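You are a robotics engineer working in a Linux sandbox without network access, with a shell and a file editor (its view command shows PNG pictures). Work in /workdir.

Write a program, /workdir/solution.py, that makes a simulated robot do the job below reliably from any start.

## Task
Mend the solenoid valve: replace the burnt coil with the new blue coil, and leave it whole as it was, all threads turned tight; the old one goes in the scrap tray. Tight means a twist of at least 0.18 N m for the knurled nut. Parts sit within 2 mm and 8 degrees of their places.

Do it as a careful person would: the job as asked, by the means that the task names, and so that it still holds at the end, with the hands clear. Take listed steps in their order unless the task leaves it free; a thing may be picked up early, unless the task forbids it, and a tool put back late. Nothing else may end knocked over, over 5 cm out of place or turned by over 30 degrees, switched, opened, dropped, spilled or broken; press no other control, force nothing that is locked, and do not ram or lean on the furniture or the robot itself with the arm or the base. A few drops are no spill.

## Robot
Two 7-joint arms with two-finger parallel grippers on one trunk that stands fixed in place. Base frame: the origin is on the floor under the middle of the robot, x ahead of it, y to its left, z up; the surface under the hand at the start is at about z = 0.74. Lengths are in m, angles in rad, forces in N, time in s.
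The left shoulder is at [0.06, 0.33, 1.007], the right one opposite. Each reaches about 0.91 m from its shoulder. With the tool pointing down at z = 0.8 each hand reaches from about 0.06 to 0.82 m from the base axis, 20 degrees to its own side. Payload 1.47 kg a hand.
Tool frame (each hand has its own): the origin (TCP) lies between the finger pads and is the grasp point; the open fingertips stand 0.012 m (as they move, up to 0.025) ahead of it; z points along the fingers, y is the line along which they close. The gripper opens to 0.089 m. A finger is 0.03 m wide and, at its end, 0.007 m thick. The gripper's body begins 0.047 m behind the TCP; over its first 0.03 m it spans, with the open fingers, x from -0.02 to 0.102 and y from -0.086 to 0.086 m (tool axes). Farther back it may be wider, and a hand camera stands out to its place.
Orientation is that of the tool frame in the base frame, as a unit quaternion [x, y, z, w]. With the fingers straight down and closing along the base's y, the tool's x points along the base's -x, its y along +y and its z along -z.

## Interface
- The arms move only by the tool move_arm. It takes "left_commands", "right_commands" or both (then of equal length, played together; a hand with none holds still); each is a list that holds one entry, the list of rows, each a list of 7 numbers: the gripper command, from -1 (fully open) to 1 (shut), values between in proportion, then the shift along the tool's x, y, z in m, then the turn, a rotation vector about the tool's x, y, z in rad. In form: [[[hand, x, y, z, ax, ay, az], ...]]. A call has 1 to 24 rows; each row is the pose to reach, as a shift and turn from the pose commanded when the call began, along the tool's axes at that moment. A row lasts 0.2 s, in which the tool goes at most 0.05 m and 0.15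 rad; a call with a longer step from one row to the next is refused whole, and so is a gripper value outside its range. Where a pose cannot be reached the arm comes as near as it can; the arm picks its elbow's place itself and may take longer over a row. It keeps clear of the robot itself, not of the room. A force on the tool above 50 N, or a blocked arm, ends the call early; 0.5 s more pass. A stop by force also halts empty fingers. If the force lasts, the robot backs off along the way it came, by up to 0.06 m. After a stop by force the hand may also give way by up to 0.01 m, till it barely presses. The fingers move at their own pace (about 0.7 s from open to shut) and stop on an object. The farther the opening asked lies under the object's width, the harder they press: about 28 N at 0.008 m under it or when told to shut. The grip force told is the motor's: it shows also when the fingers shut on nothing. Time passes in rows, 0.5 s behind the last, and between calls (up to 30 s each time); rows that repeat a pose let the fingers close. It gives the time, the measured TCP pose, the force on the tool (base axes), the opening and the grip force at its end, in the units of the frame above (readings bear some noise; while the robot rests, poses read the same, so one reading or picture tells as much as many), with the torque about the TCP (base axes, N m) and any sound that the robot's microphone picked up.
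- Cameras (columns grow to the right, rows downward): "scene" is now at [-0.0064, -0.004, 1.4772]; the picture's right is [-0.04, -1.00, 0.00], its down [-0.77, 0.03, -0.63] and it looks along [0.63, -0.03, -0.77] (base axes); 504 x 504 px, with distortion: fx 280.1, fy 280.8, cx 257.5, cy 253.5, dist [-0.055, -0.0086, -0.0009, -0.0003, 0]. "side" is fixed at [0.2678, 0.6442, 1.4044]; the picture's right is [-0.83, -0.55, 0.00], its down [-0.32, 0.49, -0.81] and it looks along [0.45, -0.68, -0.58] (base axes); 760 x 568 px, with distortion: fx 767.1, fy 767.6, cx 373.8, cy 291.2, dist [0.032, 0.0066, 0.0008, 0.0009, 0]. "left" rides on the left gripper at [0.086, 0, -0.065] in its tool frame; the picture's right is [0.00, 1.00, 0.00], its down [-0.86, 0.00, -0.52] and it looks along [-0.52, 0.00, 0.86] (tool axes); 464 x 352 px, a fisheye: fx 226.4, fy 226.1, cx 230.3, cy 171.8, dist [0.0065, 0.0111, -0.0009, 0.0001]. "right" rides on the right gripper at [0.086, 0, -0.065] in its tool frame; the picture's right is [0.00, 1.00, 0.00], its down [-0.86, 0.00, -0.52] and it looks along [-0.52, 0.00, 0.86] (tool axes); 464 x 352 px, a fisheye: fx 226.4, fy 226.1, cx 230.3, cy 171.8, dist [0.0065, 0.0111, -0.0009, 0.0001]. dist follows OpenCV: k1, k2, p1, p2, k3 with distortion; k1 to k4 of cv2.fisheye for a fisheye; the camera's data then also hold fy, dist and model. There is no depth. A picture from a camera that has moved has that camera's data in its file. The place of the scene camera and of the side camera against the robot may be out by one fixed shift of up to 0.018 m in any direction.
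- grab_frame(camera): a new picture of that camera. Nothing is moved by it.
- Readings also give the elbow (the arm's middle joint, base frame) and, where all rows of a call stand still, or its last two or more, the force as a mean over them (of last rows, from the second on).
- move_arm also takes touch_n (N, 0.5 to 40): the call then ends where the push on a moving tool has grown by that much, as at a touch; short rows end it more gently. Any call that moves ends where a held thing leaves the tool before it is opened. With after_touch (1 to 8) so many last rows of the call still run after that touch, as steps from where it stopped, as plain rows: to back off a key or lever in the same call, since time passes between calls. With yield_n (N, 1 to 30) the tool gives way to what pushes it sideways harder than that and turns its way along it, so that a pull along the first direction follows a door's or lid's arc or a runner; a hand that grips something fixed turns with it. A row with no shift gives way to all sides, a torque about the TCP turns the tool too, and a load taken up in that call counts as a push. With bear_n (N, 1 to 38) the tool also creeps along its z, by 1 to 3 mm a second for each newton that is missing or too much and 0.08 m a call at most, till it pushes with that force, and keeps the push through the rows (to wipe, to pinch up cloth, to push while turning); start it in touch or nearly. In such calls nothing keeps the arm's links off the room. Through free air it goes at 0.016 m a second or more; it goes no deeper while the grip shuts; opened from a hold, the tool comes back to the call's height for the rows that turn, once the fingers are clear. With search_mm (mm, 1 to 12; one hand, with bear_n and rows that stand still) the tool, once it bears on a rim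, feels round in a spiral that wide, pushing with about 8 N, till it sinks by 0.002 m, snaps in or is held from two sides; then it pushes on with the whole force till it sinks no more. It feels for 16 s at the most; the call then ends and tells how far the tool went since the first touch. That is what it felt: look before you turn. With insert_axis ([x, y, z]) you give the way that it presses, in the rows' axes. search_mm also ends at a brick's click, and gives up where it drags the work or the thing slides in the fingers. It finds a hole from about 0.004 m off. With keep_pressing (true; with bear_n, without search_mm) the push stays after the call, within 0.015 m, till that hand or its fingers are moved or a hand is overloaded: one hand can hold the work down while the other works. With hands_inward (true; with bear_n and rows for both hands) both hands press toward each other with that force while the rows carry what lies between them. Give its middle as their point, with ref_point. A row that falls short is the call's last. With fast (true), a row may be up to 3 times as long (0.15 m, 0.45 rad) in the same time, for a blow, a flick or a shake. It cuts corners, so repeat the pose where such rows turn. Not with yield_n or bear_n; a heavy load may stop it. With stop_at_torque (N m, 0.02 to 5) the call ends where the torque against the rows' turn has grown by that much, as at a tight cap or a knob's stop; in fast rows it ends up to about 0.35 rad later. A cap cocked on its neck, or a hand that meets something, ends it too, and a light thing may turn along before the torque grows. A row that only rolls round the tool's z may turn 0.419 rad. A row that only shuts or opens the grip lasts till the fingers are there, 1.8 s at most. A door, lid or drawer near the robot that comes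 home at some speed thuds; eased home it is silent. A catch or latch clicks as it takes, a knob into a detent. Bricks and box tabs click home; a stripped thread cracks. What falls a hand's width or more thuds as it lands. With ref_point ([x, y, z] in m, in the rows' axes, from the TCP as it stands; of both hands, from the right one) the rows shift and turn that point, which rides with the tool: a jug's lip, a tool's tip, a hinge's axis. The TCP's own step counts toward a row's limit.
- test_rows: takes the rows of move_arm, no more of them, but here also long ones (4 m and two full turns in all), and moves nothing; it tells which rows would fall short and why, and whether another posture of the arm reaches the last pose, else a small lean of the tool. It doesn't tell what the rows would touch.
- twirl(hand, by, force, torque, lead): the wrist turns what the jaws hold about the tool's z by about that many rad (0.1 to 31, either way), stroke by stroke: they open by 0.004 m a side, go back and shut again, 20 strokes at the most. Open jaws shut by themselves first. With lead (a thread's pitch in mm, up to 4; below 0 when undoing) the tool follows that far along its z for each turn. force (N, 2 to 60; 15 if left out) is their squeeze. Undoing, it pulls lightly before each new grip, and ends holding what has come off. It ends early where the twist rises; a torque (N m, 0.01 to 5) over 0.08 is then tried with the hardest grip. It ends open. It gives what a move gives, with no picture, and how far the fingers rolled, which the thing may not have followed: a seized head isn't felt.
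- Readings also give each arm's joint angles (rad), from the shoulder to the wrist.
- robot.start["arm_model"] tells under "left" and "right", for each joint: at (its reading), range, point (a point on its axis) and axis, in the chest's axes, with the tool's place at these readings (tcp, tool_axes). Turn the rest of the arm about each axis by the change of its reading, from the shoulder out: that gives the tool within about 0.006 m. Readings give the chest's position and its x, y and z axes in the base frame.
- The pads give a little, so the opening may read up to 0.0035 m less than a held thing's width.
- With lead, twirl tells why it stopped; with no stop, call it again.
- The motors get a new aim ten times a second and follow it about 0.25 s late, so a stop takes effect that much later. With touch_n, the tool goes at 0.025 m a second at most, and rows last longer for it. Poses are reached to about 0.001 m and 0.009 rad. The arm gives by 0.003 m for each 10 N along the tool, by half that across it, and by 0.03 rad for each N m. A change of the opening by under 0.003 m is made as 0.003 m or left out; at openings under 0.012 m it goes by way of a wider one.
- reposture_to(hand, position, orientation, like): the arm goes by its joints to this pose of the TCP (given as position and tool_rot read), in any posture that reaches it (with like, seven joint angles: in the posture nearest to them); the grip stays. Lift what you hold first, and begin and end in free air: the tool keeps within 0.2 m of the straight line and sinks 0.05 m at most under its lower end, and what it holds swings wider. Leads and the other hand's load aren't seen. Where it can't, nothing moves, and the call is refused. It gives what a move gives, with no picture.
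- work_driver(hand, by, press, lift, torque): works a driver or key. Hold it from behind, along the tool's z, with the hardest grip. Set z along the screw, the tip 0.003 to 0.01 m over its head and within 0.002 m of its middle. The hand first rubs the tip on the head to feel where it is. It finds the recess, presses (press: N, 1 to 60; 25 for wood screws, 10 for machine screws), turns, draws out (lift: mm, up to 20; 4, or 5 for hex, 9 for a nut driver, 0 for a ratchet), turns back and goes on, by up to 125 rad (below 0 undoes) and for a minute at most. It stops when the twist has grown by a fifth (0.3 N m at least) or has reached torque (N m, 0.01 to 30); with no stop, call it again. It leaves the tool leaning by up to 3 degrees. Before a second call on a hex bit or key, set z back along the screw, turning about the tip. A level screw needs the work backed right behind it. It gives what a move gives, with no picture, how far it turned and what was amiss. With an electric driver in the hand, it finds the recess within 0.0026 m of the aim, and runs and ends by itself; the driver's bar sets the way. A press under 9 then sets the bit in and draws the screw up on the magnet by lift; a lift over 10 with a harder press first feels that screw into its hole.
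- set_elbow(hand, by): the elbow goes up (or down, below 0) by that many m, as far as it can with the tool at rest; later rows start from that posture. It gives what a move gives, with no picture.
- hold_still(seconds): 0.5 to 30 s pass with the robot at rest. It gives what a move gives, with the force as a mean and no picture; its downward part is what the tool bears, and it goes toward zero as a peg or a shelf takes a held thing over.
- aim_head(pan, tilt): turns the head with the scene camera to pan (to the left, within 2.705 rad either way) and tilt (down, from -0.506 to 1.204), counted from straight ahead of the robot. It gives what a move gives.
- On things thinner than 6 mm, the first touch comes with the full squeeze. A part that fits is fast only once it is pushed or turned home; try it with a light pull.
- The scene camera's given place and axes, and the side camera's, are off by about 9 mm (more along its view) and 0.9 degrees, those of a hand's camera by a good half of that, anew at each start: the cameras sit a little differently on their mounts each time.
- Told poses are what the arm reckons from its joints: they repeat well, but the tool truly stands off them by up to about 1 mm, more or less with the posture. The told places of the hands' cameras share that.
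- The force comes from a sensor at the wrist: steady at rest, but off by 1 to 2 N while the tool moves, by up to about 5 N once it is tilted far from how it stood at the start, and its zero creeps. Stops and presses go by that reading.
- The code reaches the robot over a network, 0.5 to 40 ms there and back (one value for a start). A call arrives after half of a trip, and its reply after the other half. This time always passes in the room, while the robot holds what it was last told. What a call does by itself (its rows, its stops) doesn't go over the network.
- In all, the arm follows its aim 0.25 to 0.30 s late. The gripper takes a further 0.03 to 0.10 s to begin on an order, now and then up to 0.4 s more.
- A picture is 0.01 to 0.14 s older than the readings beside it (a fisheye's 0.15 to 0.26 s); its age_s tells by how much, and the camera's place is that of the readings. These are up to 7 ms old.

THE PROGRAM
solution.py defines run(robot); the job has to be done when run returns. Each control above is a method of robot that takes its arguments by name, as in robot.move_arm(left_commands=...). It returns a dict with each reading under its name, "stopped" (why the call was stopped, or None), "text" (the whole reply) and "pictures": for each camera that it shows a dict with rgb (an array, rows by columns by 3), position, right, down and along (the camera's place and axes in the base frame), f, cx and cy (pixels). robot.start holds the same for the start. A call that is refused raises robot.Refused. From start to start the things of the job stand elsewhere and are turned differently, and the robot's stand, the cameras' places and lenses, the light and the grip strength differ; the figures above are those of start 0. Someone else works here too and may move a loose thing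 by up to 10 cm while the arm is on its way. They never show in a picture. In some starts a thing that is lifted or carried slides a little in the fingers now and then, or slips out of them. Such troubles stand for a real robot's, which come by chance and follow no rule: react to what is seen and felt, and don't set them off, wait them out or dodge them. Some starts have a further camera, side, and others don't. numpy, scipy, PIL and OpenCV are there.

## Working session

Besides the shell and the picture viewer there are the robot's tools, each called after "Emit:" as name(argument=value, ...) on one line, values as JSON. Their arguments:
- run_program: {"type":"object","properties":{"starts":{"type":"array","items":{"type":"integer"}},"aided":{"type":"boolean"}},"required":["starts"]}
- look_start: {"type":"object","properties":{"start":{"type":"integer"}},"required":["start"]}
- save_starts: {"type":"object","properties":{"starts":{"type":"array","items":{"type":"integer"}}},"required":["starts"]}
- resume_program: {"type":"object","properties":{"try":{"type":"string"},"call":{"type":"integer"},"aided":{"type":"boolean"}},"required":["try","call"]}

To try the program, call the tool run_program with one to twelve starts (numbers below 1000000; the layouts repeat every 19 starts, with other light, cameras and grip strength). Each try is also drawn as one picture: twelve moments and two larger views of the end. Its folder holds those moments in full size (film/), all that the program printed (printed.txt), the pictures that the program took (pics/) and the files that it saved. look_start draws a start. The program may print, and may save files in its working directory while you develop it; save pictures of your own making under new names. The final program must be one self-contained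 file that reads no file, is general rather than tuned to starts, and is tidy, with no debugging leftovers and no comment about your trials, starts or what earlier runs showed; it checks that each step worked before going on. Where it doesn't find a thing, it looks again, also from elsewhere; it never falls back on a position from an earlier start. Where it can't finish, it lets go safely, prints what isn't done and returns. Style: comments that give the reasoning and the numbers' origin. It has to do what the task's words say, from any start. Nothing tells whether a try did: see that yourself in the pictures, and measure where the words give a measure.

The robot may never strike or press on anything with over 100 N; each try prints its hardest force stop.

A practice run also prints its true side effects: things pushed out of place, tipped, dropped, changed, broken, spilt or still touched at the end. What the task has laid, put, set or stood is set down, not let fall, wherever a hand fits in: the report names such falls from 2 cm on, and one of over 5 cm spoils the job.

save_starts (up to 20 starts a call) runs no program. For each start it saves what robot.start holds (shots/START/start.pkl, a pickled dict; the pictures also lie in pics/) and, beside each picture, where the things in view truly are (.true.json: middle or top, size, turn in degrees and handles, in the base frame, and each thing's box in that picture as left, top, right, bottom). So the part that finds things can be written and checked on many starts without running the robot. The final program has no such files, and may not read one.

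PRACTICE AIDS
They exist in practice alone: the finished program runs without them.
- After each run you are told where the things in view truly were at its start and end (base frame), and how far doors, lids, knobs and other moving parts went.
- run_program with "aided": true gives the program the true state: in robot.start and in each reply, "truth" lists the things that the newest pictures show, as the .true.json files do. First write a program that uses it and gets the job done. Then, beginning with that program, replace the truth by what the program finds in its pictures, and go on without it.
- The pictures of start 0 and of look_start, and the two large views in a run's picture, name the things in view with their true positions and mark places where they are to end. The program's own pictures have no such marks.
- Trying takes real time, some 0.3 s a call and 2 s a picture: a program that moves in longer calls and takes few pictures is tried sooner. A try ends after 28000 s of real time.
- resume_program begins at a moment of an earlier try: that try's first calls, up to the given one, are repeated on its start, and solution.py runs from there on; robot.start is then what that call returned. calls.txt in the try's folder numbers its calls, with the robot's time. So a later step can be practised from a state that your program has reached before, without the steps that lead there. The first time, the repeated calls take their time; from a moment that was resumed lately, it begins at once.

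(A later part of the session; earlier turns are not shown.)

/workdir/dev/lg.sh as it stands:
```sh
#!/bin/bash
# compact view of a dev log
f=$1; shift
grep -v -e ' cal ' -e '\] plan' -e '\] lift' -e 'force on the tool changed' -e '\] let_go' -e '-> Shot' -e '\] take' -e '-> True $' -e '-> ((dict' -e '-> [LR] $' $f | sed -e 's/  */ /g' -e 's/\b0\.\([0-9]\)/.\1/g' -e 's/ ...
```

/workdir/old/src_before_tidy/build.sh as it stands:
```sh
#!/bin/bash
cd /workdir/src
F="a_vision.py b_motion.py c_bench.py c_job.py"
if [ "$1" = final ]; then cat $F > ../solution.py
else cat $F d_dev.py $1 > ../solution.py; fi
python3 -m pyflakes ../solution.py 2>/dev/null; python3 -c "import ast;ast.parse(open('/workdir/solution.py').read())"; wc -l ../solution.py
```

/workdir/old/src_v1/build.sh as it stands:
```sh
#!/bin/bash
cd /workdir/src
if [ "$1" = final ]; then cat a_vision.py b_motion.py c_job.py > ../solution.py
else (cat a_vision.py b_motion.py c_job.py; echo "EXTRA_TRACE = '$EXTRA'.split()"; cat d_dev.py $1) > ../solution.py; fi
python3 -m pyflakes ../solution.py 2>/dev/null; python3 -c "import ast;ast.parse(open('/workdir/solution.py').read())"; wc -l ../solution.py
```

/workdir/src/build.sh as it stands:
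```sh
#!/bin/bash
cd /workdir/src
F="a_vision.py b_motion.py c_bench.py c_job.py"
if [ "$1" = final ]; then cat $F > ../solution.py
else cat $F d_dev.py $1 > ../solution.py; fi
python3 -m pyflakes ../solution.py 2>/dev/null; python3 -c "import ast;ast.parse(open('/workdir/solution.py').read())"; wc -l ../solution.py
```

Emit:
run_program(starts=[3045,1,4,7,10,13,16,18], aided=true)

```text
start 3045: the program ran to its end; ended at 1531 s after 1073 calls; force stops 0; side effects: none; picture: runs/060_start3045/film.png
truly, at the start (base frame, m): grey coil middle [0.62, 0.201, 0.801], turned -90.0 degrees; blue coil middle [0.595, -0.007, 0.761], turned -45.0 degrees; clamp bridge middle [0.627, 0.165, 0.838], turned -90.0 degrees; knurled nut middle [0.627, 0.201, 0.84], turned -90.0 degrees; knurled nut middle [0.627, 0.129, 0.84], turned -90.0 degrees; burnt coil middle [0.62, 0.129, 0.801], turned -90.0 degrees; scrap tray inside top [0.429, -0.004, 0.744], turned 30.0 degrees; scrap tray middle [0.429, -0.004, 0.755], turned 30.0 degrees; ribbed parts board middle [0.627, 0.395, 0.75], turned -90.0 degrees
truly, at the end (base frame, m): grey coil middle [0.62, 0.201, 0.801], turned -90.0 degrees; blue coil middle [0.62, 0.129, 0.801], turned -91.0 degrees; clamp bridge middle [0.626, 0.165, 0.838], turned -90.0 degrees; knurled nut middle [0.627, 0.201, 0.84], turned -29.0 degrees; knurled nut middle [0.627, 0.129, 0.84], turned -6.0 degrees; burnt coil middle [0.422, -0.003, 0.765], turned -120.0 degrees; scrap tray inside top [0.429, -0.004, 0.744], turned 30.0 degrees; ribbed parts board middle [0.627, 0.395, 0.75], turned -90.0 degrees
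dropped bridge on seal ring
Trying again: the bridge was dropped for practice.
dropped bridge on nut
Trying again: the bridge was dropped for practice.
dropped new coil on nut
Trying again: the new coil was dropped for practice.
The valve is mended.

start 1: the program ran to its end; ended at 1688 s after 1205 calls; force stops 0; side effects: none; picture: runs/060_start1/film.png
truly, at the start (base frame, m): grey coil middle [0.62, 0.201, 0.801], turned -90.0 degrees; blue coil middle [0.687, 0.003, 0.761], turned -109.0 degrees; clamp bridge middle [0.627, 0.165, 0.838], turned -90.0 degrees; knurled nut middle [0.627, 0.201, 0.84], turned -90.0 degrees; knurled nut middle [0.627, 0.129, 0.84], turned -90.0 degrees; burnt coil middle [0.62, 0.129, 0.801], turned -90.0 degrees; scrap tray inside top [0.561, -0.16, 0.744], turned -83.0 degrees; scrap tray middle [0.561, -0.16, 0.755], turned -83.0 degrees
truly, at the end (base frame, m): grey coil middle [0.62, 0.201, 0.801], turned -90.0 degrees; blue coil middle [0.62, 0.128, 0.801], turned -90.0 degrees; clamp bridge middle [0.628, 0.166, 0.838], turned 90.0 degrees; knurled nut middle [0.627, 0.201, 0.84], turned -53.0 degrees; knurled nut middle [0.627, 0.129, 0.84], turned -34.0 degrees; burnt coil middle [0.552, -0.168, 0.765], turned -120.0 degrees; scrap tray inside top [0.561, -0.16, 0.744], turned -83.0 degrees; ribbed parts board middle [0.627, 0.395, 0.75], turned -90.0 degrees; scrap tray middle [0.561, -0.16, 0.755], turned -83.0 degrees
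dropped bridge on nut
Trying again: the bridge was dropped for practice.
dropped bridge on nut
Trying again: the bridge was dropped for practice.
dropped new coil on nut
Trying again: the new coil was dropped for practice.
Trying again: the seal ring slipped out of the fingers.
The valve is mended.

start 4: the program ran to its end; ended at 1529 s after 1081 calls; force stops 0; side effects: none; picture: runs/060_start4/film.png
truly, at the start (base frame, m): grey coil middle [0.62, 0.201, 0.801], turned -90.0 degrees; blue coil middle [0.728, 0.176, 0.761], turned 154.0 degrees; clamp bridge middle [0.627, 0.165, 0.838], turned -90.0 degrees; knurled nut middle [0.627, 0.201, 0.84], turned -90.0 degrees; knurled nut middle [0.627, 0.129, 0.84], turned -90.0 degrees; burnt coil middle [0.62, 0.129, 0.801], turned -90.0 degrees; scrap tray inside top [0.547, -0.047, 0.744], turned -64.0 degrees; scrap tray middle [0.547, -0.047, 0.755], turned -64.0 degrees
truly, at the end (base frame, m): grey coil middle [0.62, 0.201, 0.801], turned -90.0 degrees; blue coil middle [0.62, 0.129, 0.801], turned -92.0 degrees; clamp bridge middle [0.628, 0.165, 0.838], turned -90.0 degrees; knurled nut middle [0.627, 0.201, 0.84], turned -52.0 degrees; knurled nut middle [0.627, 0.129, 0.84], turned 146.0 degrees; burnt coil middle [0.543, -0.047, 0.765], turned -120.0 degrees; scrap tray inside top [0.547, -0.047, 0.744], turned -64.0 degrees; ribbed parts board middle [0.627, 0.395, 0.75], turned -90.0 degrees; scrap tray middle [0.547, -0.047, 0.755], turned -64.0 degrees
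dropped bridge on seal ring
Trying again: the bridge was dropped for practice.
dropped bridge on seal ring
Trying again: the bridge was dropped for practice.
dropped new coil on nut
Trying again: the new coil was dropped for practice.
The valve is mended.

start 7: the program ran to its end; ended at 1535 s after 1083 calls; force stops 0; side effects: none; picture: runs/060_start7/film.png
truly, at the start (base frame, m): grey coil middle [0.57, 0.201, 0.801], turned -90.0 degrees; blue coil middle [0.492, 0.072, 0.761], turned 110.0 degrees; clamp bridge middle [0.577, 0.165, 0.838], turned -90.0 degrees; knurled nut middle [0.577, 0.201, 0.84], turned -90.0 degrees; knurled nut middle [0.577, 0.129, 0.84], turned -90.0 degrees; burnt coil middle [0.57, 0.129, 0.801], turned -90.0 degrees; scrap tray inside top [0.527, -0.166, 0.744], turned -86.0 degrees; scrap tray middle [0.527, -0.166, 0.755], turned -86.0 degrees
truly, at the end (base frame, m): grey coil middle [0.57, 0.201, 0.801], turned -90.0 degrees; blue coil middle [0.57, 0.129, 0.801], turned -90.0 degrees; clamp bridge middle [0.577, 0.165, 0.838], turned -91.0 degrees; knurled nut middle [0.577, 0.201, 0.84], turned -49.0 degrees; knurled nut middle [0.577, 0.129, 0.84], turned 43.0 degrees; burnt coil middle [0.521, -0.163, 0.765], turned -120.0 degrees; scrap tray inside top [0.527, -0.166, 0.744], turned -86.0 degrees; ribbed parts board middle [0.577, 0.395, 0.75], turned -90.0 degrees; scrap tray middle [0.527, -0.166, 0.755], turned -86.0 degrees; valve leaflet middle [0.791, 0.276, 0.873], turned -90.0 degrees
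dropped bridge on nut
Trying again: the bridge was dropped for practice.
dropped bridge on seal ring
Trying again: the bridge was dropped for practice.
Trying again: the bridge was missed by the fingers.
dropped new coil on nut
Trying again: the new coil was dropped for practice.
The valve is mended.

start 10: the program ran to its end; ended at 1493 s after 1087 calls; force stops 0; side effects: none; picture: runs/060_start10/film.png
truly, at the start (base frame, m): grey coil middle [0.57, 0.151, 0.801], turned -90.0 degrees; blue coil middle [0.643, 0.084, 0.761], turned -20.0 degrees; clamp bridge middle [0.577, 0.115, 0.838], turned -90.0 degrees; knurled nut middle [0.577, 0.151, 0.84], turned -90.0 degrees; knurled nut middle [0.577, 0.079, 0.84], turned -90.0 degrees; burnt coil middle [0.57, 0.079, 0.801], turned -90.0 degrees; scrap tray inside top [0.606, -0.18, 0.744], turned 144.0 degrees; scrap tray middle [0.606, -0.18, 0.755], turned 144.0 degrees
truly, at the end (base frame, m): grey coil middle [0.57, 0.151, 0.801], turned -90.0 degrees; blue coil middle [0.571, 0.079, 0.801], turned -91.0 degrees; clamp bridge middle [0.577, 0.115, 0.838], turned -90.0 degrees; knurled nut middle [0.577, 0.151, 0.84], turned -50.0 degrees; knurled nut middle [0.577, 0.079, 0.84], turned 40.0 degrees; burnt coil middle [0.603, -0.182, 0.765], turned -120.0 degrees; scrap tray inside top [0.606, -0.18, 0.744], turned 144.0 degrees; ribbed parts board middle [0.577, 0.345, 0.75], turned -90.0 degrees; scrap tray middle [0.606, -0.18, 0.755], turned 144.0 degrees
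dropped bridge on nut
Trying again: the bridge was dropped for practice.
dropped bridge on nut
Trying again: the bridge was dropped for practice.
dropped new coil on seal ring
Trying again: the new coil was dropped for practice.
The valve is mended.

start 13: the program ran to its end; ended at 1565 s after 1097 calls; force stops 0; side effects: none; picture: runs/060_start13/film.png
truly, at the start (base frame, m): grey coil middle [0.62, 0.251, 0.801], turned -90.0 degrees; blue coil middle [0.689, 0.129, 0.761], turned 160.0 degrees; clamp bridge middle [0.627, 0.215, 0.838], turned -90.0 degrees; knurled nut middle [0.627, 0.251, 0.84], turned -90.0 degrees; knurled nut middle [0.627, 0.179, 0.84], turned -90.0 degrees; burnt coil middle [0.62, 0.179, 0.801], turned -90.0 degrees; scrap tray inside top [0.584, -0.07, 0.744], turned -52.0 degrees; scrap tray middle [0.584, -0.07, 0.755], turned -52.0 degrees
truly, at the end (base frame, m): grey coil middle [0.62, 0.251, 0.801], turned -90.0 degrees; blue coil middle [0.621, 0.179, 0.801], turned -91.0 degrees; clamp bridge middle [0.627, 0.215, 0.838], turned -90.0 degrees; knurled nut middle [0.627, 0.251, 0.84], turned -42.0 degrees; knurled nut middle [0.627, 0.179, 0.84], turned -34.0 degrees; burnt coil middle [0.579, -0.078, 0.765], turned -120.0 degrees; scrap tray inside top [0.584, -0.07, 0.744], turned -52.0 degrees; ribbed parts board middle [0.627, 0.445, 0.75], turned -90.0 degrees; scrap tray middle [0.584, -0.07, 0.755], turned -52.0 degrees
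dropped bridge on seal ring
Trying again: the bridge was dropped for practice.
dropped bridge on seal ring
Trying again: the bridge was dropped for practice.
dropped new coil on seal ring
Trying again: the new coil was dropped for practice.
The valve is mended.

start 16: the program ran to its end; ended at 1545 s after 1096 calls; force stops 0; side effects: none; picture: runs/060_start16/film.png
truly, at the start (base frame, m): grey coil middle [0.67, 0.251, 0.801], turned -90.0 degrees; blue coil middle [0.665, 0.058, 0.761], turned 102.0 degrees; clamp bridge middle [0.677, 0.215, 0.838], turned -90.0 degrees; knurled nut middle [0.677, 0.251, 0.84], turned -90.0 degrees; knurled nut middle [0.677, 0.179, 0.84], turned -90.0 degrees; burnt coil middle [0.67, 0.179, 0.801], turned -90.0 degrees; scrap tray inside top [0.617, -0.091, 0.744], turned -101.0 degrees; scrap tray middle [0.617, -0.091, 0.755], turned -101.0 degrees; ribbed parts board middle [0.677, 0.445, 0.75], turned -90.0 degrees
truly, at the end (base frame, m): grey coil middle [0.67, 0.251, 0.801], turned -90.0 degrees; blue coil middle [0.671, 0.179, 0.801], turned -90.0 degrees; clamp bridge middle [0.678, 0.215, 0.838], turned -90.0 degrees; knurled nut middle [0.677, 0.251, 0.84], turned -49.0 degrees; knurled nut middle [0.677, 0.179, 0.84], turned -35.0 degrees; burnt coil middle [0.609, -0.088, 0.765], turned -105.0 degrees; scrap tray inside top [0.617, -0.091, 0.744], turned -101.0 degrees; ribbed parts board middle [0.677, 0.445, 0.75], turned -90.0 degrees; scrap tray middle [0.617, -0.091, 0.755], turned -101.0 degrees
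dropped bridge on nut
Trying again: the bridge was dropped for practice.
dropped bridge on seal ring
Trying again: the bridge was dropped for practice.
dropped new coil on nut
Trying again: the new coil was dropped for practice.
The valve is mended.

start 18: the program ran to its end; ended at 1909 s after 1335 calls; force stops 0; side effects: none; picture: runs/060_start18/film.png
truly, at the start (base frame, m): grey coil middle [0.62, 0.101, 0.801], turned -90.0 degrees; blue coil middle [0.713, 0.046, 0.761], turned -30.0 degrees; clamp bridge middle [0.627, 0.065, 0.838], turned -90.0 degrees; knurled nut middle [0.627, 0.101, 0.84], turned -90.0 degrees; knurled nut middle [0.627, 0.029, 0.84], turned -90.0 degrees; burnt coil middle [0.62, 0.029, 0.801], turned -90.0 degrees; scrap tray inside top [0.475, -0.105, 0.744], turned -57.0 degrees; scrap tray middle [0.475, -0.105, 0.755], turned -57.0 degrees
truly, at the end (base frame, m): grey coil middle [0.62, 0.101, 0.801], turned -90.0 degrees; blue coil middle [0.62, 0.029, 0.801], turned -90.0 degrees; clamp bridge middle [0.627, 0.065, 0.838], turned -90.0 degrees; knurled nut middle [0.627, 0.101, 0.84], turned -40.0 degrees; knurled nut middle [0.627, 0.029, 0.84], turned -43.0 degrees; burnt coil middle [0.465, -0.109, 0.765], turned -105.0 degrees; scrap tray inside top [0.475, -0.105, 0.744], turned -57.0 degrees; ribbed parts board middle [0.627, 0.295, 0.75], turned -90.0 degrees; scrap tray middle [0.475, -0.105, 0.755], turned -57.0 degrees
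dropped bridge on nut
Trying again: the bridge was dropped for practice.
dropped bridge on nut
Trying again: the bridge was dropped for practice.
Trying again: the new coil slipped out of the fingers.
Trying again: the new coil could not be reached by the fingers.
Trying again: the new coil could not be reached by the fingers.
Trying again: the new coil could not be reached by the fingers.
dropped new coil on nut
Trying again: the new coil was dropped for practice.
The valve is mended.
```

```bash
cd /workdir; for d in runs/060_*; do echo "== $d"; W=260 dev/lg.sh $d/dev.txt | grep -A400 "STEP 8" | grep -o "\(True\|False\) \(nut\|seal ring\|bridge\|new coil\).*ERR \[[^]]*\]\|False \(nut\|seal ring\|bridge\|new coil\).*" | sed -e 's/ yaw.*ERR/ ERR/' | cut -c1-70 | tr '\n' ';'; echo; done; W=200 dev/lg.sh runs/060_start18/dev.txt | sed -n '/STEP 10/,/STEP 11/p' | grep -v "^m \|\] rise\|^HELD\|\] blobs\|find_tray" | head -70
```

```text
== runs/060_start1
True bridge [.4208 .0991 .7406] ERR [ .8 -.9 1.1];True nut [.4601 .2099 .7406] ERR [ 1.1 -.1 .6];True nut [.4811 .2792 .7406] ERR [ 1.1 -.8 .6];True seal ring [.439 .3399 .7408] ERR [ 1. -.1 1.3];True bridge [.4446 .2475 .7406] ERR [ 1.6 -.5 1.1];True nut [.4808 .2795 .7406] ERR [ .8 -.5 .6];True nut [.4603 .21 .7406] ERR [ 1.3 -0. .6];True seal ring [.4388 .3398 .7406] ERR [ .8 -.2 1.1];True new coil [.693 .0003 .7406] ERR [-.1 -.6 .6];True new coil [ .3811 -.0617 .7406] ERR [ 1. -1.7 .6];True nut [.4809 .2795 .7406] ERR [ .9 -.5 .6];True nut [.4603 .2101 .7406] ERR [1.3 .1 .6];True bridge [.4531 .0039 .7406] ERR [ .1 -.1 1.1];True new coil [ .3832 -.057 .7406] ERR [ .2 -1.1 .6];True seal ring [.4385 .3396 .7406] ERR [ .5 -.4 1.1];True seal ring [ .4022 -.0491 .7406] ERR [ 1.2 -1.1 1.1];True bridge [.4535 .0028 .7406] ERR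 [ .5 -1.2 1.1];True nut [.4603 .2105 .7406] ERR [1.3 .5 .6];True nut [.4809 .2794 .7406] ERR [ .9 -.6 .6];
== runs/060_start10
True bridge [.3196 .0502 .74 ] ERR [-.4 .2 .5];False nut [.4198 .1098 .7401] ERR [-.2 -.2 .1] dyaw 95 TRUE [.42, .11,;True nut [.4214 .1801 .74 ] ERR [.4 .1 0. ];True bridge [ .44 -.0092 .74 ] ERR [-0. -.2 .5];True nut [.4206 .1809 .74 ] ERR [ .6 -.1 0. ];True seal ring [.4305 .2512 .74 ] ERR [.5 .2 .5];True new coil [.6447 .0895 .74 ] ERR [-.5 -.6 0. ];False seal ring [.4305 .2512 .74 ] ERR [11.5 6.2 -.5] dyaw -103 TRUE [;True bridge [.3997 .2142 .74 ] ERR [-.3 .2 .5];True nut [.4204 .1809 .74 ] ERR [ .4 -.1 0. ];True new coil [.4505 .0012 .74 ] ERR [-.3 .3 0. ];True seal ring [.4179 .2432 .74 ] ERR [-.1 .2 .5];True seal ring [.4492 .0011 .74 ] ERR [.2 .1 .5];True bridge [.3998 .2135 .74 ] ERR [-.2 .5 .5];True bridge [ .4403 -.0107 .74 ] ERR [-.7 -.7 .5];True nut [.4203 .1812 .74 ] ERR [.3 .2 0. ];True nut [.4199 .11 .74 ] ERR [-.1 0. 0. ];
== runs/060_start13
True bridge [.4 .1493 .7406] ERR [1. .3 1.1];False seal ring [.4808 .1594 .7408] ERR [-146.2 -91.6 -80.7] dyaw -96 ;True nut [.4591 .2492 .7406] ERR [.1 .2 .6];True bridge [.4195 .0299 .7406] ERR [ .5 -.1 1.1];True seal ring [.4798 .1593 .7406] ERR [ .8 -.7 .1];True nut [.4589 .249 .7406] ERR [-.1 -0. .6];True new coil [.6867 .1227 .7406] ERR [-0. -.2 .6];True seal ring [.4973 .1604 .7406] ERR [.3 .4 1.1];True bridge [.5153 .1892 .7406] ERR [.3 .2 1.1];True new coil [.4483 .02 .7406] ERR [ .1 -.3 .6];True seal ring [.4976 .1603 .7406] ERR [.6 .3 1.1];True seal ring [.4499 .0009 .7406] ERR [ .9 -.1 1.1];True bridge [.5153 .1896 .7406] ERR [.3 .6 1.1];True nut [.4592 .2492 .7406] ERR [.2 .2 .6];True nut [.4603 .3177 .7406] ERR [.3 .7 .6];
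== runs/060_start16
True bridge [.4497 .3503 .7397] ERR [-.3 .3 .2];False nut [.4691 .1908 .7398] ERR [ .1 -.2 -.2] dyaw 87 TRUE [.469, .1;True nut [.5094 .25 .7397] ERR [-.6 0. -.3];True bridge [ .4494 -.0002 .7397] ERR [-.6 -.2 .2];False seal ring [.5406 .3202 .7398] ERR [-136.4 69.2 -81.7] dyaw -77 T;True nut [.5094 .2502 .7397] ERR [-.6 .2 -.3];True new coil [.6576 .0566 .7397] ERR [-1. -.1 -.3];True nut [.5094 .25 .7397] ERR [-.6 -0. -.3];True seal ring [.5391 .3199 .7397] ERR [-.9 -.1 .2];True bridge [ .4493 -.0002 .7397] ERR [-.7 -.2 .2];True new coil [.3723 .0552 .7397] ERR [-0. -.2 -.3];True seal ring [.539 .3199 .7397] ERR [-1. -.1 .2];True bridge [ .4491 -.0003 .7397] ERR [-.9 -.3 .2];True nut [.5092 .2501 .7397] ERR [-.8 .1 -.3];True nut [.4684 .1913 .7397] ERR [-.6 .3 -.3];
== runs/060_start18
True bridge [.4311 .2481 .7401] ERR [-.9 -.9 .6];True nut [.5415 .098 .7401] ERR [-.5 -0. .1];True nut [.4696 .0693 .7402] ERR [-.4 .3 .2];True seal ring [.3993 .1401 .7401] ERR [-.7 -.9 .6];True bridge [.4601 .1209 .7401] ERR [ .1 -.1 .6];False nut [.4696 .0693 .7402] ERR [-.4 1.3 .2] dyaw 86 TRUE [.47, .068;True nut [.5416 .0979 .7401] ERR [-.4 -.1 .1];True new coil [.7157 .0514 .7401] ERR [-.5 -.2 .1];True bridge [.352 .029 .7401] ERR [-0. -1. .6];True new coil [ .3084 -.0582 .7401] ERR [-.5 -.3 .1];True bridge [.3523 .0291 .7401] ERR [ .3 -.9 .6];True new coil [ .3125 -.0626 .7401] ERR [-.3 -1.3 .1];True seal ring [.3997 .1402 .7401] ERR [-.3 -.8 .6];True bridge [.3512 .0292 .7401] ERR [-.8 -.8 .6];True nut [.5414 .098 .7401] ERR [-.6 -0. .1];True nut [.4699 .0683 .7402] ERR [-.1 .3 .2];
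== runs/060_start3045
True bridge [.4387 .3895 .7402] ERR [-.3 .5 .7];False seal ring [.4599 .1399 .7404] ERR [ .9 -1.1 -.1] dyaw -92 TRUE [;True nut [.4594 .2103 .7402] ERR [-.6 .3 .2];True bridge [.438 .1353 .7402] ERR [ 1. .3 -4.3];True nut [.4596 .2116 .7402] ERR [-.4 .6 .2];True seal ring [.4621 .1286 .7402] ERR [ .1 -.4 .7];True new coil [ .5996 -.0029 .7402] ERR [-0. -.5 .2];True nut [.478 .281 .7403] ERR [-0. 0. .3];True nut [.4586 .2101 .7402] ERR [.6 .1 .2];True bridge [.4551 .1775 .7402] ERR [.1 .5 .7];True new coil [ .5187 -.1177 .7402] ERR [-.5 -.7 .2];True seal ring [.4619 .1284 .7402] ERR [-.1 -.6 .7];True bridge [.4549 .1776 .7402] ERR [-.1 .6 .7];True bridge [ .449 -.1904 .7402] ERR [0. .6 .7];True nut [.4584 .2102 .7402] ERR [.4 .2 .2];True nut [.478 .281 .7403] ERR [-0. 0. .3];
== runs/060_start4
True bridge [.4006 .1113 .7395] ERR [-.4 .3 0. ];False seal ring [.4795 .1102 .7396] ERR [ .5 -4.8 -.9] dyaw -90 TRUE [;True nut [.4599 .2102 .7395] ERR [-.1 .2 -.5];True bridge [.491 .129 .7395] ERR [-1. -0. -5.];True seal ring [.4801 .1128 .7396] ERR [ .1 -.2 -.9];True new coil [.7241 .1694 .7395] ERR [-1.1 -.8 -.5];True nut [.4796 .2794 .7395] ERR [-.4 .4 -.5];True new coil [.3871 .0216 .7395] ERR [-1.1 .7 -.5];True seal ring [.4797 .1129 .7395] ERR [-.3 -.1 -1. ];True seal ring [.4789 .1113 .7395] ERR [-1.1 .3 0. ];True bridge [.3676 .0465 .7395] ERR [-.4 .5 0. ];True nut [.4593 .2099 .7395] ERR [-.7 -.1 -.5];True nut [.4794 .2794 .7395] ERR [-.6 .4 -.5];
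== runs/060_start7
True bridge [.3394 .0606 .7403] ERR [ .4 -.4 .8];True nut [.4204 .1493 .7404] ERR [ .4 -.7 .4];True nut [.4208 .2203 .7403] ERR [ .8 -.7 .3];True bridge [.4094 .1827 .7403] ERR [ .4 -1.3 .8];False seal ring [.439 .2902 .7404] ERR [-138. 89.2 -81.1] dyaw -78 TRU;True nut [.4208 .2204 .7403] ERR [ .8 -.6 .3];True new coil [.4859 .0693 .7403] ERR [-0. -.4 .3];True nut [.4247 .1465 .7403] ERR [ .7 -.5 .3];True new coil [ .4495 -.0234 .7403] ERR [-.5 -1. .3];True seal ring [.4385 .2905 .7403] ERR [ .5 -.5 .8];True bridge [.4003 .3891 .7403] ERR [.3 .1 .8];True nut [.421 .2207 .7403] ERR [ 1. -.3 .3];True nut [.4247 .1463 .7403] ERR [ .7 -.7 .3];
STEP 10 at call 527
[527 t719] fetch new coil (L)
[527 t719] locate new coil L
[527 t719] sight new coil L
[530 t725] shift new coil
[530 t725] reach_for new coil (L 1.0472 -.1745 [.0036 0. .0357] .0390 .0550)
ATTACH new coil [ 3.6 -.3 36.3] yaw -119 w .0385 f 27.4
ATTACH new coil [ 8.7 -1.6 35.4] yaw -124 w .0385 f 28.3
[545 t744] put_aside L [.45 0. 0. ] -.1745
[545 t744] set_down L [ .31 -.06 .7401] .5702 -.1745
STOP 546 stopped in row 4 (left hand): the held thing left the tool; the commanded pose is now the measured one [.7026, .0534, .886]
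!! Mishap the new coil slipped out of the fingers
[546 t746] back_off
[548 t748] recover new coil
[553 t758] search new coil
pose blue pic 579 [.7803 .052 .7656] -> .91 [.766 .0399 .7583] up [.7197 .6942 0. ] 1.1s -> FOUND new coil [.766 .0399 .7583] yaw -46 lean 90 ERR [-15.5 -5.5 22.3] dyaw -91 TRUE [.786, .05, .757] tilt
[579 t794] shift new coil
[579 t794] reach_for new coil (L 2.3382 .3491 [0. .021 .0147] .0420 .0580)
!! Mishap the new coil could not be reached by the fingers
[586 t808] back_off
[588 t811] recover new coil
[593 t821] search new coil
pose blue pic 619 [.7803 .052 .7659] -> .94 [.7661 .0398 .759 ] up [ .7314 .682 -.005 ] 1.0s -> FOUND new coil [.7661 .0398 .759 ] yaw -47 lean 90 ERR [-15.3 -5.6 23. ] dyaw -92 TRUE [.786, .05, .757]
[619 t857] shift new coil
[619 t857] reach_for new coil (R 3.8921 .5236 [-.0268 0. .0034] .0390 .0550)
!! Mishap the new coil could not be reached by the fingers
[629 t877] back_off
[631 t880] recover new coil
[634 t886] search new coil
pose blue pic 660 [.7788 .0533 .7657] -> .91 [.7648 .0416 .7578] up [.726 .6877 0. ] 1.0s -> FOUND new coil [.7648 .0416 .7578] yaw -47 lean 90 ERR [-15.6 -5.8 21.8] dyaw -92 TRUE [.785, .052, .757] t
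[660 t922] shift new coil
[660 t922] reach_for new coil (L 2.3291 .3491 [0. .021 .0147] .0420 .0580)
!! Mishap the new coil could not be reached by the fingers
[667 t935] back_off
[669 t939] recover new coil
[674 t948] search new coil
pose blue pic 700 [.779 .0534 .766 ] -> .91 [.7645 .0418 .7576] up [.7292 .6843 0. ] 1.1s -> FOUND new coil [.7645 .0418 .7576] yaw -47 lean 90 ERR [-15.9 -5.6 21.6] dyaw -92 TRUE [.785, .052, .757] t
[700 t985] shift new coil
[700 t985] reach_for new coil (L 2.3245 .3491 [0. .021 .0147] .0420 .0580)
ATTACH new coil [-1.1 20.8 16.5] yaw -47 w .0421 f 27.9
[713 t1007] put_aside L [.45 0. 0. ] .0000
[713 t1007] set_down L [ .31 -.06 .7401] 2.0287 .0000
[719 t1022] search new coil
pose blue pic 743 [ .3094 -.0627 .7652] -> .88 [ .2914 -.0677 .759 ] up [.9115 .4114 0. ] 1.0s -> FOUND new coil [ .2914 -.0677 .759 ] yaw -66 lean 90 ERR [-15.8 .1 23. ] dyaw -92 TRUE [.313, -.065, .
[743 t1055] shift new coil
[743 t1055] reach_for new coil (L .4240 .8727 [ .0199 -0. .0427] .0390 .0550)
ATTACH new coil [19.4 0. 43.2] yaw -66 w .038 f 27.8
[758 t1079] put_aside L [.45 0. 0. ] -.6981
[758 t1079] set_down L [ .31 -.06 .7401] .5702 -.6981
[764 t1095] search new coil
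pose blue pic 788 [ .3104 -.0594 .7683] -> .89 [ .3092 -.0581 .7388] up [0. 0. 1.] .9s -> FOUND new coil [ .3092 -.0581 .7388] yaw -39 lean 0 ERR [ .2 -.2 -1.2] dyaw -0 TRUE [.314, -.062, .761] tilt 0
[788 t1126] sight bridge R
[791 t1131] fetch new coil (L)
[791 t1131] locate new coil L
[791 t1131] sight new coil L
[796 t1140] reach_for new coil (L 1.5708 .0000 [0. 0. .048] .0390 .0510)
ATTACH new coil [-.2 .4 47.8] yaw -39 w .038 f 28.4
ATTACH new coil [-1.1 -.2 47.8] yaw -38 w .038 f 28.1
[816 t1166] back_off
[818 t1170] recover new coil
[823 t1176] search new coil
pose blue pic 849 [.5259 .2035 .7648] -> .89 [.5062 .2002 .7594] up [.9905 .1373 0. ] 1.1s -> FOUND new coil [.5062 .2002 .7594] yaw 98 lean 90 ERR [-14.4 -9. 23.4] dyaw 91 TRUE [.527, .21, .757] tilt
[849 t1210] shift new coil
[849 t1210] reach_for new coil (L 3.2793 -.3491 [-.0341 0. .0256] .0390 .0550)
ATTACH new coil [-34.4 .3 27.2] yaw 98 w .0377 f 27.6
[863 t1235] put_aside L [.45 0. 0. ] 1.2217
[863 t1235] set_down L [ .31 -.06 .7401] 3.7118 1.2217
[870 t1256] search new coil
pose blue pic 894 [ .3125 -.0612 .769 ] -> .91 [ .3127 -.0622 .739 ] up [0. 0. 1.] 1.0s -> FOUND new coil [ .3127 -.0622 .739 ] yaw 106 lean 0 ERR [-0. -1. -1.] dyaw 0 TRUE [.311, -.055, .761] tilt 0
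[894 t1289] sight bridge R
```

```bash
cd /workdir; src/build.sh final; python3 dev/lint.py | grep -v "self$"; diff old/final_054.py solution.py; grep -n -i "truth\|open(\|pickle\|dev\b\|trial\|practice" solution.py; cp solution.py old/final_061.py; md5sum solution.py
```

```text
1691 ../solution.py
long []
1025,1026c1025,1026
<     def locate(self, thing, arm):
<         """Measures a part that stands on the table, from right above it. Someone may have moved it."""
---
>     def sight(self, thing, arm):
>         """Measures a part that stands on the table, from right above it; False if it is not to be seen."""
1033c1033
<                 raise thing.went_astray('is not where it was left')
---
>                 return False
1037c1037,1049
<                 return
---
>                 break
>         return True
> 
>     def locate(self, thing, arm):
>         """As sight, for a part that is needed now. Someone may have moved it."""
>         if not self.sight(thing, arm):
>             raise thing.went_astray('is not where it was left')
> 
>     def neighbours(self, thing):
>         """The loose parts within a hand's breadth of a part, nearest first."""
>         loose = (other for other in self.things if not (other is thing or other.seated or self.in_tray(other)))
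>         return sorted((other for other in loose if apart(other.foot, thing.foot) < 0.1),
>                       key=lambda other: apart(other.foot, thing.foot))
1313,1315c1325
<         loose = [other for other in self.things
<                  if other is thing or not (other.seated or self.in_tray(other)) and apart(other.foot, thing.foot) < 0.1]
<         for margin, other in product((1, 3, 5), sorted(loose, key=lambda other: apart(other.foot, thing.foot))):
---
>         for margin, other in product((1, 3, 5), [thing, *self.neighbours(thing)]):
1348a1359,1362
>             # It may have knocked its neighbours aside. One that it hides, or its twin, keeps its place on the map.
>             for other in self.neighbours(thing):
>                 if not other.lost and other.part is not thing.part:
>                     self.sight(other, arm)
1d276b03702a58354c21040fabe6f6c8  solution.py
```

Emit:
run_program(starts=[3057,3058,3059,3060,3061,3062,3063,3064,3065,3066,3067,3068], aided=false)

```text
start 3057: the program ran to its end; ended at 1239 s after 883 calls; force stops 0; side effects: none; picture: runs/061_start3057/film.png
truly, at the start (base frame, m): grey coil middle [0.57, 0.151, 0.801], turned -90.0 degrees; blue coil middle [0.639, 0.017, 0.761], turned -108.0 degrees; clamp bridge middle [0.577, 0.115, 0.838], turned -90.0 degrees; knurled nut middle [0.577, 0.151, 0.84], turned -90.0 degrees; knurled nut middle [0.577, 0.079, 0.84], turned -90.0 degrees; burnt coil middle [0.57, 0.079, 0.801], turned -90.0 degrees; scrap tray inside top [0.468, -0.073, 0.744], turned -119.0 degrees; scrap tray middle [0.468, -0.073, 0.755], turned -119.0 degrees; ribbed parts board middle [0.577, 0.345, 0.75], turned -90.0 degrees
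truly, at the end (base frame, m): grey coil middle [0.57, 0.151, 0.801], turned -90.0 degrees; blue coil middle [0.57, 0.079, 0.801], turned -89.0 degrees; clamp bridge middle [0.577, 0.116, 0.838], turned -91.0 degrees; knurled nut middle [0.577, 0.151, 0.84], turned -49.0 degrees; knurled nut middle [0.577, 0.079, 0.84], turned -10.0 degrees; burnt coil middle [0.458, -0.073, 0.765], turned -105.0 degrees; scrap tray inside top [0.468, -0.073, 0.744], turned -119.0 degrees; ribbed parts board middle [0.577, 0.345, 0.75], turned -90.0 degrees; scrap tray middle [0.468, -0.073, 0.755], turned -119.0 degrees
Trying again: the new coil is no longer where it was seen.
The valve is mended.

start 3058: the program ran to its end; ended at 1177 s after 825 calls; force stops 0; side effects: none; picture: runs/061_start3058/film.png
truly, at the start (base frame, m): grey coil middle [0.62, 0.101, 0.801], turned -90.0 degrees; blue coil middle [0.713, 0.046, 0.761], turned -30.0 degrees; clamp bridge middle [0.627, 0.065, 0.838], turned -90.0 degrees; knurled nut middle [0.627, 0.101, 0.84], turned -90.0 degrees; knurled nut middle [0.627, 0.029, 0.84], turned -90.0 degrees; burnt coil middle [0.62, 0.029, 0.801], turned -90.0 degrees; scrap tray inside top [0.475, -0.105, 0.744], turned -57.0 degrees; ribbed parts board middle [0.627, 0.295, 0.75], turned -90.0 degrees; scrap tray middle [0.475, -0.105, 0.755], turned -57.0 degrees
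truly, at the end (base frame, m): grey coil middle [0.62, 0.101, 0.801], turned -90.0 degrees; blue coil middle [0.62, 0.03, 0.801], turned -89.0 degrees; clamp bridge middle [0.627, 0.066, 0.838], turned -90.0 degrees; knurled nut middle [0.627, 0.101, 0.84], turned 37.0 degrees; knurled nut middle [0.627, 0.029, 0.84], turned 56.0 degrees; burnt coil middle [0.472, -0.104, 0.765], turned -105.0 degrees; scrap tray inside top [0.475, -0.105, 0.744], turned -57.0 degrees; ribbed parts board middle [0.627, 0.295, 0.75], turned -90.0 degrees; scrap tray middle [0.475, -0.105, 0.755], turned -57.0 degrees
The valve is mended.

start 3059: the program ran to its end; ended at 1142 s after 809 calls; force stops 0; side effects: none; picture: runs/061_start3059/film.png
truly, at the start (base frame, m): grey coil middle [0.62, 0.151, 0.801], turned -90.0 degrees; blue coil middle [0.716, 0.081, 0.761], turned 28.0 degrees; clamp bridge middle [0.627, 0.115, 0.838], turned -90.0 degrees; knurled nut middle [0.627, 0.151, 0.84], turned -90.0 degrees; knurled nut middle [0.627, 0.079, 0.84], turned -90.0 degrees; burnt coil middle [0.62, 0.079, 0.801], turned -90.0 degrees; scrap tray inside top [0.61, -0.075, 0.744], turned -111.0 degrees; scrap tray middle [0.61, -0.075, 0.755], turned -111.0 degrees
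truly, at the end (base frame, m): grey coil middle [0.62, 0.151, 0.801], turned -90.0 degrees; blue coil middle [0.621, 0.079, 0.801], turned -90.0 degrees; clamp bridge middle [0.627, 0.115, 0.838], turned -90.0 degrees; knurled nut middle [0.627, 0.151, 0.84], turned -49.0 degrees; knurled nut middle [0.627, 0.079, 0.84], turned -34.0 degrees; burnt coil middle [0.612, -0.075, 0.765], turned -90.0 degrees; scrap tray inside top [0.61, -0.075, 0.744], turned -111.0 degrees; ribbed parts board middle [0.627, 0.345, 0.75], turned -90.0 degrees; scrap tray middle [0.61, -0.075, 0.755], turned -111.0 degrees
The valve is mended.

start 3060: the program ran to its end; ended at 1264 s after 900 calls; force stops 0; side effects: none; picture: runs/061_start3060/film.png
truly, at the start (base frame, m): grey coil middle [0.62, 0.201, 0.801], turned -90.0 degrees; blue coil middle [0.687, 0.003, 0.761], turned -109.0 degrees; clamp bridge middle [0.627, 0.165, 0.838], turned -90.0 degrees; knurled nut middle [0.627, 0.201, 0.84], turned -90.0 degrees; knurled nut middle [0.627, 0.129, 0.84], turned -90.0 degrees; burnt coil middle [0.62, 0.129, 0.801], turned -90.0 degrees; scrap tray inside top [0.561, -0.16, 0.744], turned -82.0 degrees; ribbed parts board middle [0.627, 0.395, 0.75], turned -90.0 degrees; scrap tray middle [0.561, -0.16, 0.755], turned -82.0 degrees
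truly, at the end (base frame, m): grey coil middle [0.62, 0.201, 0.801], turned -90.0 degrees; blue coil middle [0.62, 0.129, 0.801], turned -88.0 degrees; clamp bridge middle [0.628, 0.165, 0.838], turned -90.0 degrees; knurled nut middle [0.627, 0.201, 0.84], turned -49.0 degrees; knurled nut middle [0.627, 0.129, 0.84], turned -11.0 degrees; burnt coil middle [0.555, -0.156, 0.765], turned -120.0 degrees; scrap tray inside top [0.561, -0.16, 0.744], turned -82.0 degrees; ribbed parts board middle [0.627, 0.395, 0.75], turned -90.0 degrees; scrap tray middle [0.561, -0.16, 0.755], turned -82.0 degrees
Trying again: the bridge slipped out of the fingers.
The valve is mended.

start 3061: the program ran to its end; ended at 1265 s after 879 calls; force stops 0; side effects: none; picture: runs/061_start3061/film.png
truly, at the start (base frame, m): grey coil middle [0.67, 0.051, 0.801], turned -90.0 degrees; blue coil middle [0.701, -0.168, 0.761], turned 50.0 degrees; clamp bridge middle [0.677, 0.015, 0.838], turned -90.0 degrees; knurled nut middle [0.677, 0.051, 0.84], turned -90.0 degrees; knurled nut middle [0.677, -0.021, 0.84], turned -90.0 degrees; burnt coil middle [0.67, -0.021, 0.801], turned -90.0 degrees; scrap tray inside top [0.568, -0.242, 0.744], turned -89.0 degrees; scrap tray middle [0.568, -0.242, 0.755], turned -89.0 degrees
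truly, at the end (base frame, m): grey coil middle [0.67, 0.051, 0.801], turned -90.0 degrees; blue coil middle [0.67, -0.022, 0.801], turned -90.0 degrees; clamp bridge middle [0.677, 0.015, 0.838], turned -90.0 degrees; knurled nut middle [0.677, 0.051, 0.84], turned -35.0 degrees; knurled nut middle [0.677, -0.021, 0.84], turned -86.0 degrees; burnt coil middle [0.564, -0.241, 0.765], turned -105.0 degrees; scrap tray inside top [0.568, -0.242, 0.744], turned -89.0 degrees; scrap tray middle [0.568, -0.242, 0.755], turned -89.0 degrees; ribbed parts board middle [0.677, 0.245, 0.75], turned -90.0 degrees
Trying again: the nut does not come free.
The valve is mended.

start 3062: the program ran to its end; ended at 1142 s after 807 calls; force stops 0; side effects: none; picture: runs/061_start3062/film.png
truly, at the start (base frame, m): grey coil middle [0.57, 0.101, 0.801], turned -90.0 degrees; blue coil middle [0.447, 0.031, 0.761], turned 175.0 degrees; clamp bridge middle [0.577, 0.065, 0.838], turned -90.0 degrees; knurled nut middle [0.577, 0.101, 0.84], turned -90.0 degrees; knurled nut middle [0.577, 0.029, 0.84], turned -90.0 degrees; burnt coil middle [0.57, 0.029, 0.801], turned -90.0 degrees; scrap tray inside top [0.581, -0.215, 0.744], turned -97.0 degrees; ribbed parts board middle [0.577, 0.295, 0.75], turned -90.0 degrees; scrap tray middle [0.581, -0.215, 0.755], turned -97.0 degrees
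truly, at the end (base frame, m): grey coil middle [0.57, 0.101, 0.801], turned -90.0 degrees; blue coil middle [0.571, 0.029, 0.801], turned -89.0 degrees; clamp bridge middle [0.577, 0.066, 0.838], turned -90.0 degrees; knurled nut middle [0.577, 0.101, 0.84], turned -34.0 degrees; knurled nut middle [0.577, 0.029, 0.84], turned -19.0 degrees; burnt coil middle [0.575, -0.219, 0.765], turned -105.0 degrees; scrap tray inside top [0.581, -0.215, 0.744], turned -97.0 degrees; ribbed parts board middle [0.577, 0.295, 0.75], turned -90.0 degrees; scrap tray middle [0.581, -0.215, 0.755], turned -97.0 degrees
The valve is mended.

start 3063: the program ran to its end; ended at 1146 s after 817 calls; force stops 0; side effects: none; picture: runs/061_start3063/film.png
truly, at the start (base frame, m): grey coil middle [0.62, 0.201, 0.801], turned -90.0 degrees; blue coil middle [0.728, 0.176, 0.761], turned 154.0 degrees; clamp bridge middle [0.627, 0.165, 0.838], turned -90.0 degrees; knurled nut middle [0.627, 0.201, 0.84], turned -90.0 degrees; knurled nut middle [0.627, 0.129, 0.84], turned -90.0 degrees; burnt coil middle [0.62, 0.129, 0.801], turned -90.0 degrees; scrap tray inside top [0.547, -0.047, 0.744], turned -64.0 degrees; scrap tray middle [0.547, -0.047, 0.755], turned -64.0 degrees
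truly, at the end (base frame, m): grey coil middle [0.62, 0.201, 0.801], turned -90.0 degrees; blue coil middle [0.62, 0.129, 0.801], turned -90.0 degrees; clamp bridge middle [0.627, 0.165, 0.838], turned -90.0 degrees; knurled nut middle [0.627, 0.201, 0.84], turned -53.0 degrees; knurled nut middle [0.627, 0.129, 0.84], turned -33.0 degrees; burnt coil middle [0.539, -0.05, 0.765], turned -120.0 degrees; scrap tray inside top [0.547, -0.047, 0.744], turned -64.0 degrees; ribbed parts board middle [0.627, 0.395, 0.75], turned -90.0 degrees; scrap tray middle [0.547, -0.047, 0.755], turned -64.0 degrees
The valve is mended.

start 3064: the program ran to its end; ended at 1128 s after 812 calls; force stops 0; side effects: none; picture: runs/061_start3064/film.png
truly, at the start (base frame, m): grey coil middle [0.62, 0.201, 0.801], turned -90.0 degrees; blue coil middle [0.595, -0.007, 0.761], turned -45.0 degrees; clamp bridge middle [0.627, 0.165, 0.838], turned -90.0 degrees; knurled nut middle [0.627, 0.201, 0.84], turned -90.0 degrees; knurled nut middle [0.627, 0.129, 0.84], turned -90.0 degrees; burnt coil middle [0.62, 0.129, 0.801], turned -90.0 degrees; scrap tray inside top [0.429, -0.004, 0.744], turned 30.0 degrees; scrap tray middle [0.429, -0.004, 0.755], turned 30.0 degrees; ribbed parts board middle [0.627, 0.395, 0.75], turned -90.0 degrees
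truly, at the end (base frame, m): grey coil middle [0.62, 0.201, 0.801], turned -90.0 degrees; blue coil middle [0.621, 0.129, 0.801], turned -91.0 degrees; clamp bridge middle [0.628, 0.165, 0.838], turned -90.0 degrees; knurled nut middle [0.627, 0.201, 0.84], turned -52.0 degrees; knurled nut middle [0.627, 0.129, 0.84], turned -38.0 degrees; burnt coil middle [0.423, -0.011, 0.765], turned -120.0 degrees; scrap tray inside top [0.429, -0.004, 0.744], turned 30.0 degrees; ribbed parts board middle [0.627, 0.395, 0.75], turned -90.0 degrees
The valve is mended.

start 3065: the program ran to its end; ended at 1178 s after 830 calls; force stops 0; side effects: none; picture: runs/061_start3065/film.png
truly, at the start (base frame, m): grey coil middle [0.67, 0.251, 0.801], turned -90.0 degrees; blue coil middle [0.765, 0.158, 0.761], turned 64.0 degrees; clamp bridge middle [0.677, 0.215, 0.838], turned -90.0 degrees; knurled nut middle [0.677, 0.251, 0.84], turned -90.0 degrees; knurled nut middle [0.677, 0.179, 0.84], turned -90.0 degrees; burnt coil middle [0.67, 0.179, 0.801], turned -90.0 degrees; scrap tray inside top [0.619, -0.003, 0.744], turned -88.0 degrees; stubby screwdriver middle [0.082, 0.856, 0.794], turned -6.0 degrees; scrap tray middle [0.619, -0.003, 0.755], turned -88.0 degrees; screwdriver holder middle [0.077, 0.854, 0.76], turned 0.0 degrees; brown relay middle [-0.025, 0.804, 0.773], turned 90.0 degrees
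truly, at the end (base frame, m): grey coil middle [0.67, 0.251, 0.801], turned -90.0 degrees; blue coil middle [0.67, 0.179, 0.801], turned -91.0 degrees; clamp bridge middle [0.678, 0.215, 0.838], turned -90.0 degrees; knurled nut middle [0.677, 0.251, 0.84], turned -57.0 degrees; knurled nut middle [0.677, 0.179, 0.84], turned 42.0 degrees; burnt coil middle [0.607, -0.003, 0.765], turned -105.0 degrees; scrap tray inside top [0.619, -0.003, 0.744], turned -88.0 degrees; ribbed parts board middle [0.677, 0.445, 0.75], turned -90.0 degrees
The valve is mended.

start 3066: the program ran to its end; ended at 1160 s after 806 calls; force stops 0; side effects: none; picture: runs/061_start3066/film.png
truly, at the start (base frame, m): grey coil middle [0.57, 0.201, 0.801], turned -90.0 degrees; blue coil middle [0.492, 0.072, 0.761], turned 110.0 degrees; clamp bridge middle [0.577, 0.165, 0.838], turned -90.0 degrees; knurled nut middle [0.577, 0.201, 0.84], turned -90.0 degrees; knurled nut middle [0.577, 0.129, 0.84], turned -90.0 degrees; burnt coil middle [0.57, 0.129, 0.801], turned -90.0 degrees; scrap tray inside top [0.527, -0.166, 0.744], turned -86.0 degrees; ribbed parts board middle [0.577, 0.395, 0.75], turned -90.0 degrees; scrap tray middle [0.527, -0.166, 0.755], turned -86.0 degrees; valve leaflet middle [0.791, 0.276, 0.873], turned -90.0 degrees
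truly, at the end (base frame, m): grey coil middle [0.57, 0.201, 0.801], turned -90.0 degrees; blue coil middle [0.57, 0.129, 0.801], turned -92.0 degrees; clamp bridge middle [0.578, 0.164, 0.838], turned -90.0 degrees; knurled nut middle [0.577, 0.201, 0.84], turned -34.0 degrees; knurled nut middle [0.577, 0.129, 0.84], turned 45.0 degrees; burnt coil middle [0.516, -0.173, 0.765], turned -120.0 degrees; scrap tray inside top [0.527, -0.166, 0.744], turned -86.0 degrees; ribbed parts board middle [0.577, 0.395, 0.75], turned -90.0 degrees; scrap tray middle [0.527, -0.166, 0.755], turned -86.0 degrees; valve leaflet middle [0.791, 0.276, 0.873], turned -90.0 degrees
The valve is mended.

start 3067: the program ran to its end; ended at 1176 s after 825 calls; force stops 0; side effects: none; picture: runs/061_start3067/film.png
truly, at the start (base frame, m): grey coil middle [0.62, 0.101, 0.801], turned -90.0 degrees; blue coil middle [0.47, -0.091, 0.761], turned -86.0 degrees; clamp bridge middle [0.627, 0.065, 0.838], turned -90.0 degrees; knurled nut middle [0.627, 0.101, 0.84], turned -90.0 degrees; knurled nut middle [0.627, 0.029, 0.84], turned -90.0 degrees; burnt coil middle [0.62, 0.029, 0.801], turned -90.0 degrees; scrap tray inside top [0.638, -0.23, 0.744], turned -67.0 degrees; ribbed parts board middle [0.627, 0.295, 0.75], turned -90.0 degrees; scrap tray middle [0.638, -0.23, 0.755], turned -67.0 degrees
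truly, at the end (base frame, m): grey coil middle [0.62, 0.101, 0.801], turned -90.0 degrees; blue coil middle [0.621, 0.03, 0.801], turned -90.0 degrees; clamp bridge middle [0.627, 0.066, 0.838], turned -90.0 degrees; knurled nut middle [0.627, 0.101, 0.84], turned -37.0 degrees; knurled nut middle [0.627, 0.029, 0.84], turned 59.0 degrees; burnt coil middle [0.634, -0.231, 0.765], turned -105.0 degrees; scrap tray inside top [0.638, -0.23, 0.744], turned -67.0 degrees; ribbed parts board middle [0.627, 0.295, 0.75], turned -90.0 degrees; scrap tray middle [0.638, -0.23, 0.755], turned -67.0 degrees
The valve is mended.

start 3068: the program ran to its end; ended at 1223 s after 867 calls; force stops 0; side effects: none; picture: runs/061_start3068/film.png
truly, at the start (base frame, m): grey coil middle [0.62, 0.201, 0.801], turned -90.0 degrees; blue coil middle [0.504, 0.099, 0.761], turned -88.0 degrees; clamp bridge middle [0.627, 0.165, 0.838], turned -90.0 degrees; knurled nut middle [0.627, 0.201, 0.84], turned -90.0 degrees; knurled nut middle [0.627, 0.129, 0.84], turned -90.0 degrees; burnt coil middle [0.62, 0.129, 0.801], turned -90.0 degrees; scrap tray inside top [0.627, -0.179, 0.744], turned -83.0 degrees; scrap tray middle [0.627, -0.179, 0.755], turned -83.0 degrees
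truly, at the end (base frame, m): grey coil middle [0.62, 0.201, 0.801], turned -90.0 degrees; blue coil middle [0.62, 0.13, 0.801], turned -88.0 degrees; clamp bridge middle [0.627, 0.165, 0.838], turned -90.0 degrees; knurled nut middle [0.627, 0.201, 0.84], turned -50.0 degrees; knurled nut middle [0.627, 0.129, 0.84], turned -33.0 degrees; burnt coil middle [0.624, -0.178, 0.765], turned -101.0 degrees; scrap tray inside top [0.627, -0.179, 0.744], turned -83.0 degrees; ribbed parts board middle [0.627, 0.395, 0.75], turned -90.0 degrees; scrap tray middle [0.627, -0.179, 0.755], turned -83.0 degrees
Trying again: the burnt coil slipped out of the fingers.
The valve is mended.
```

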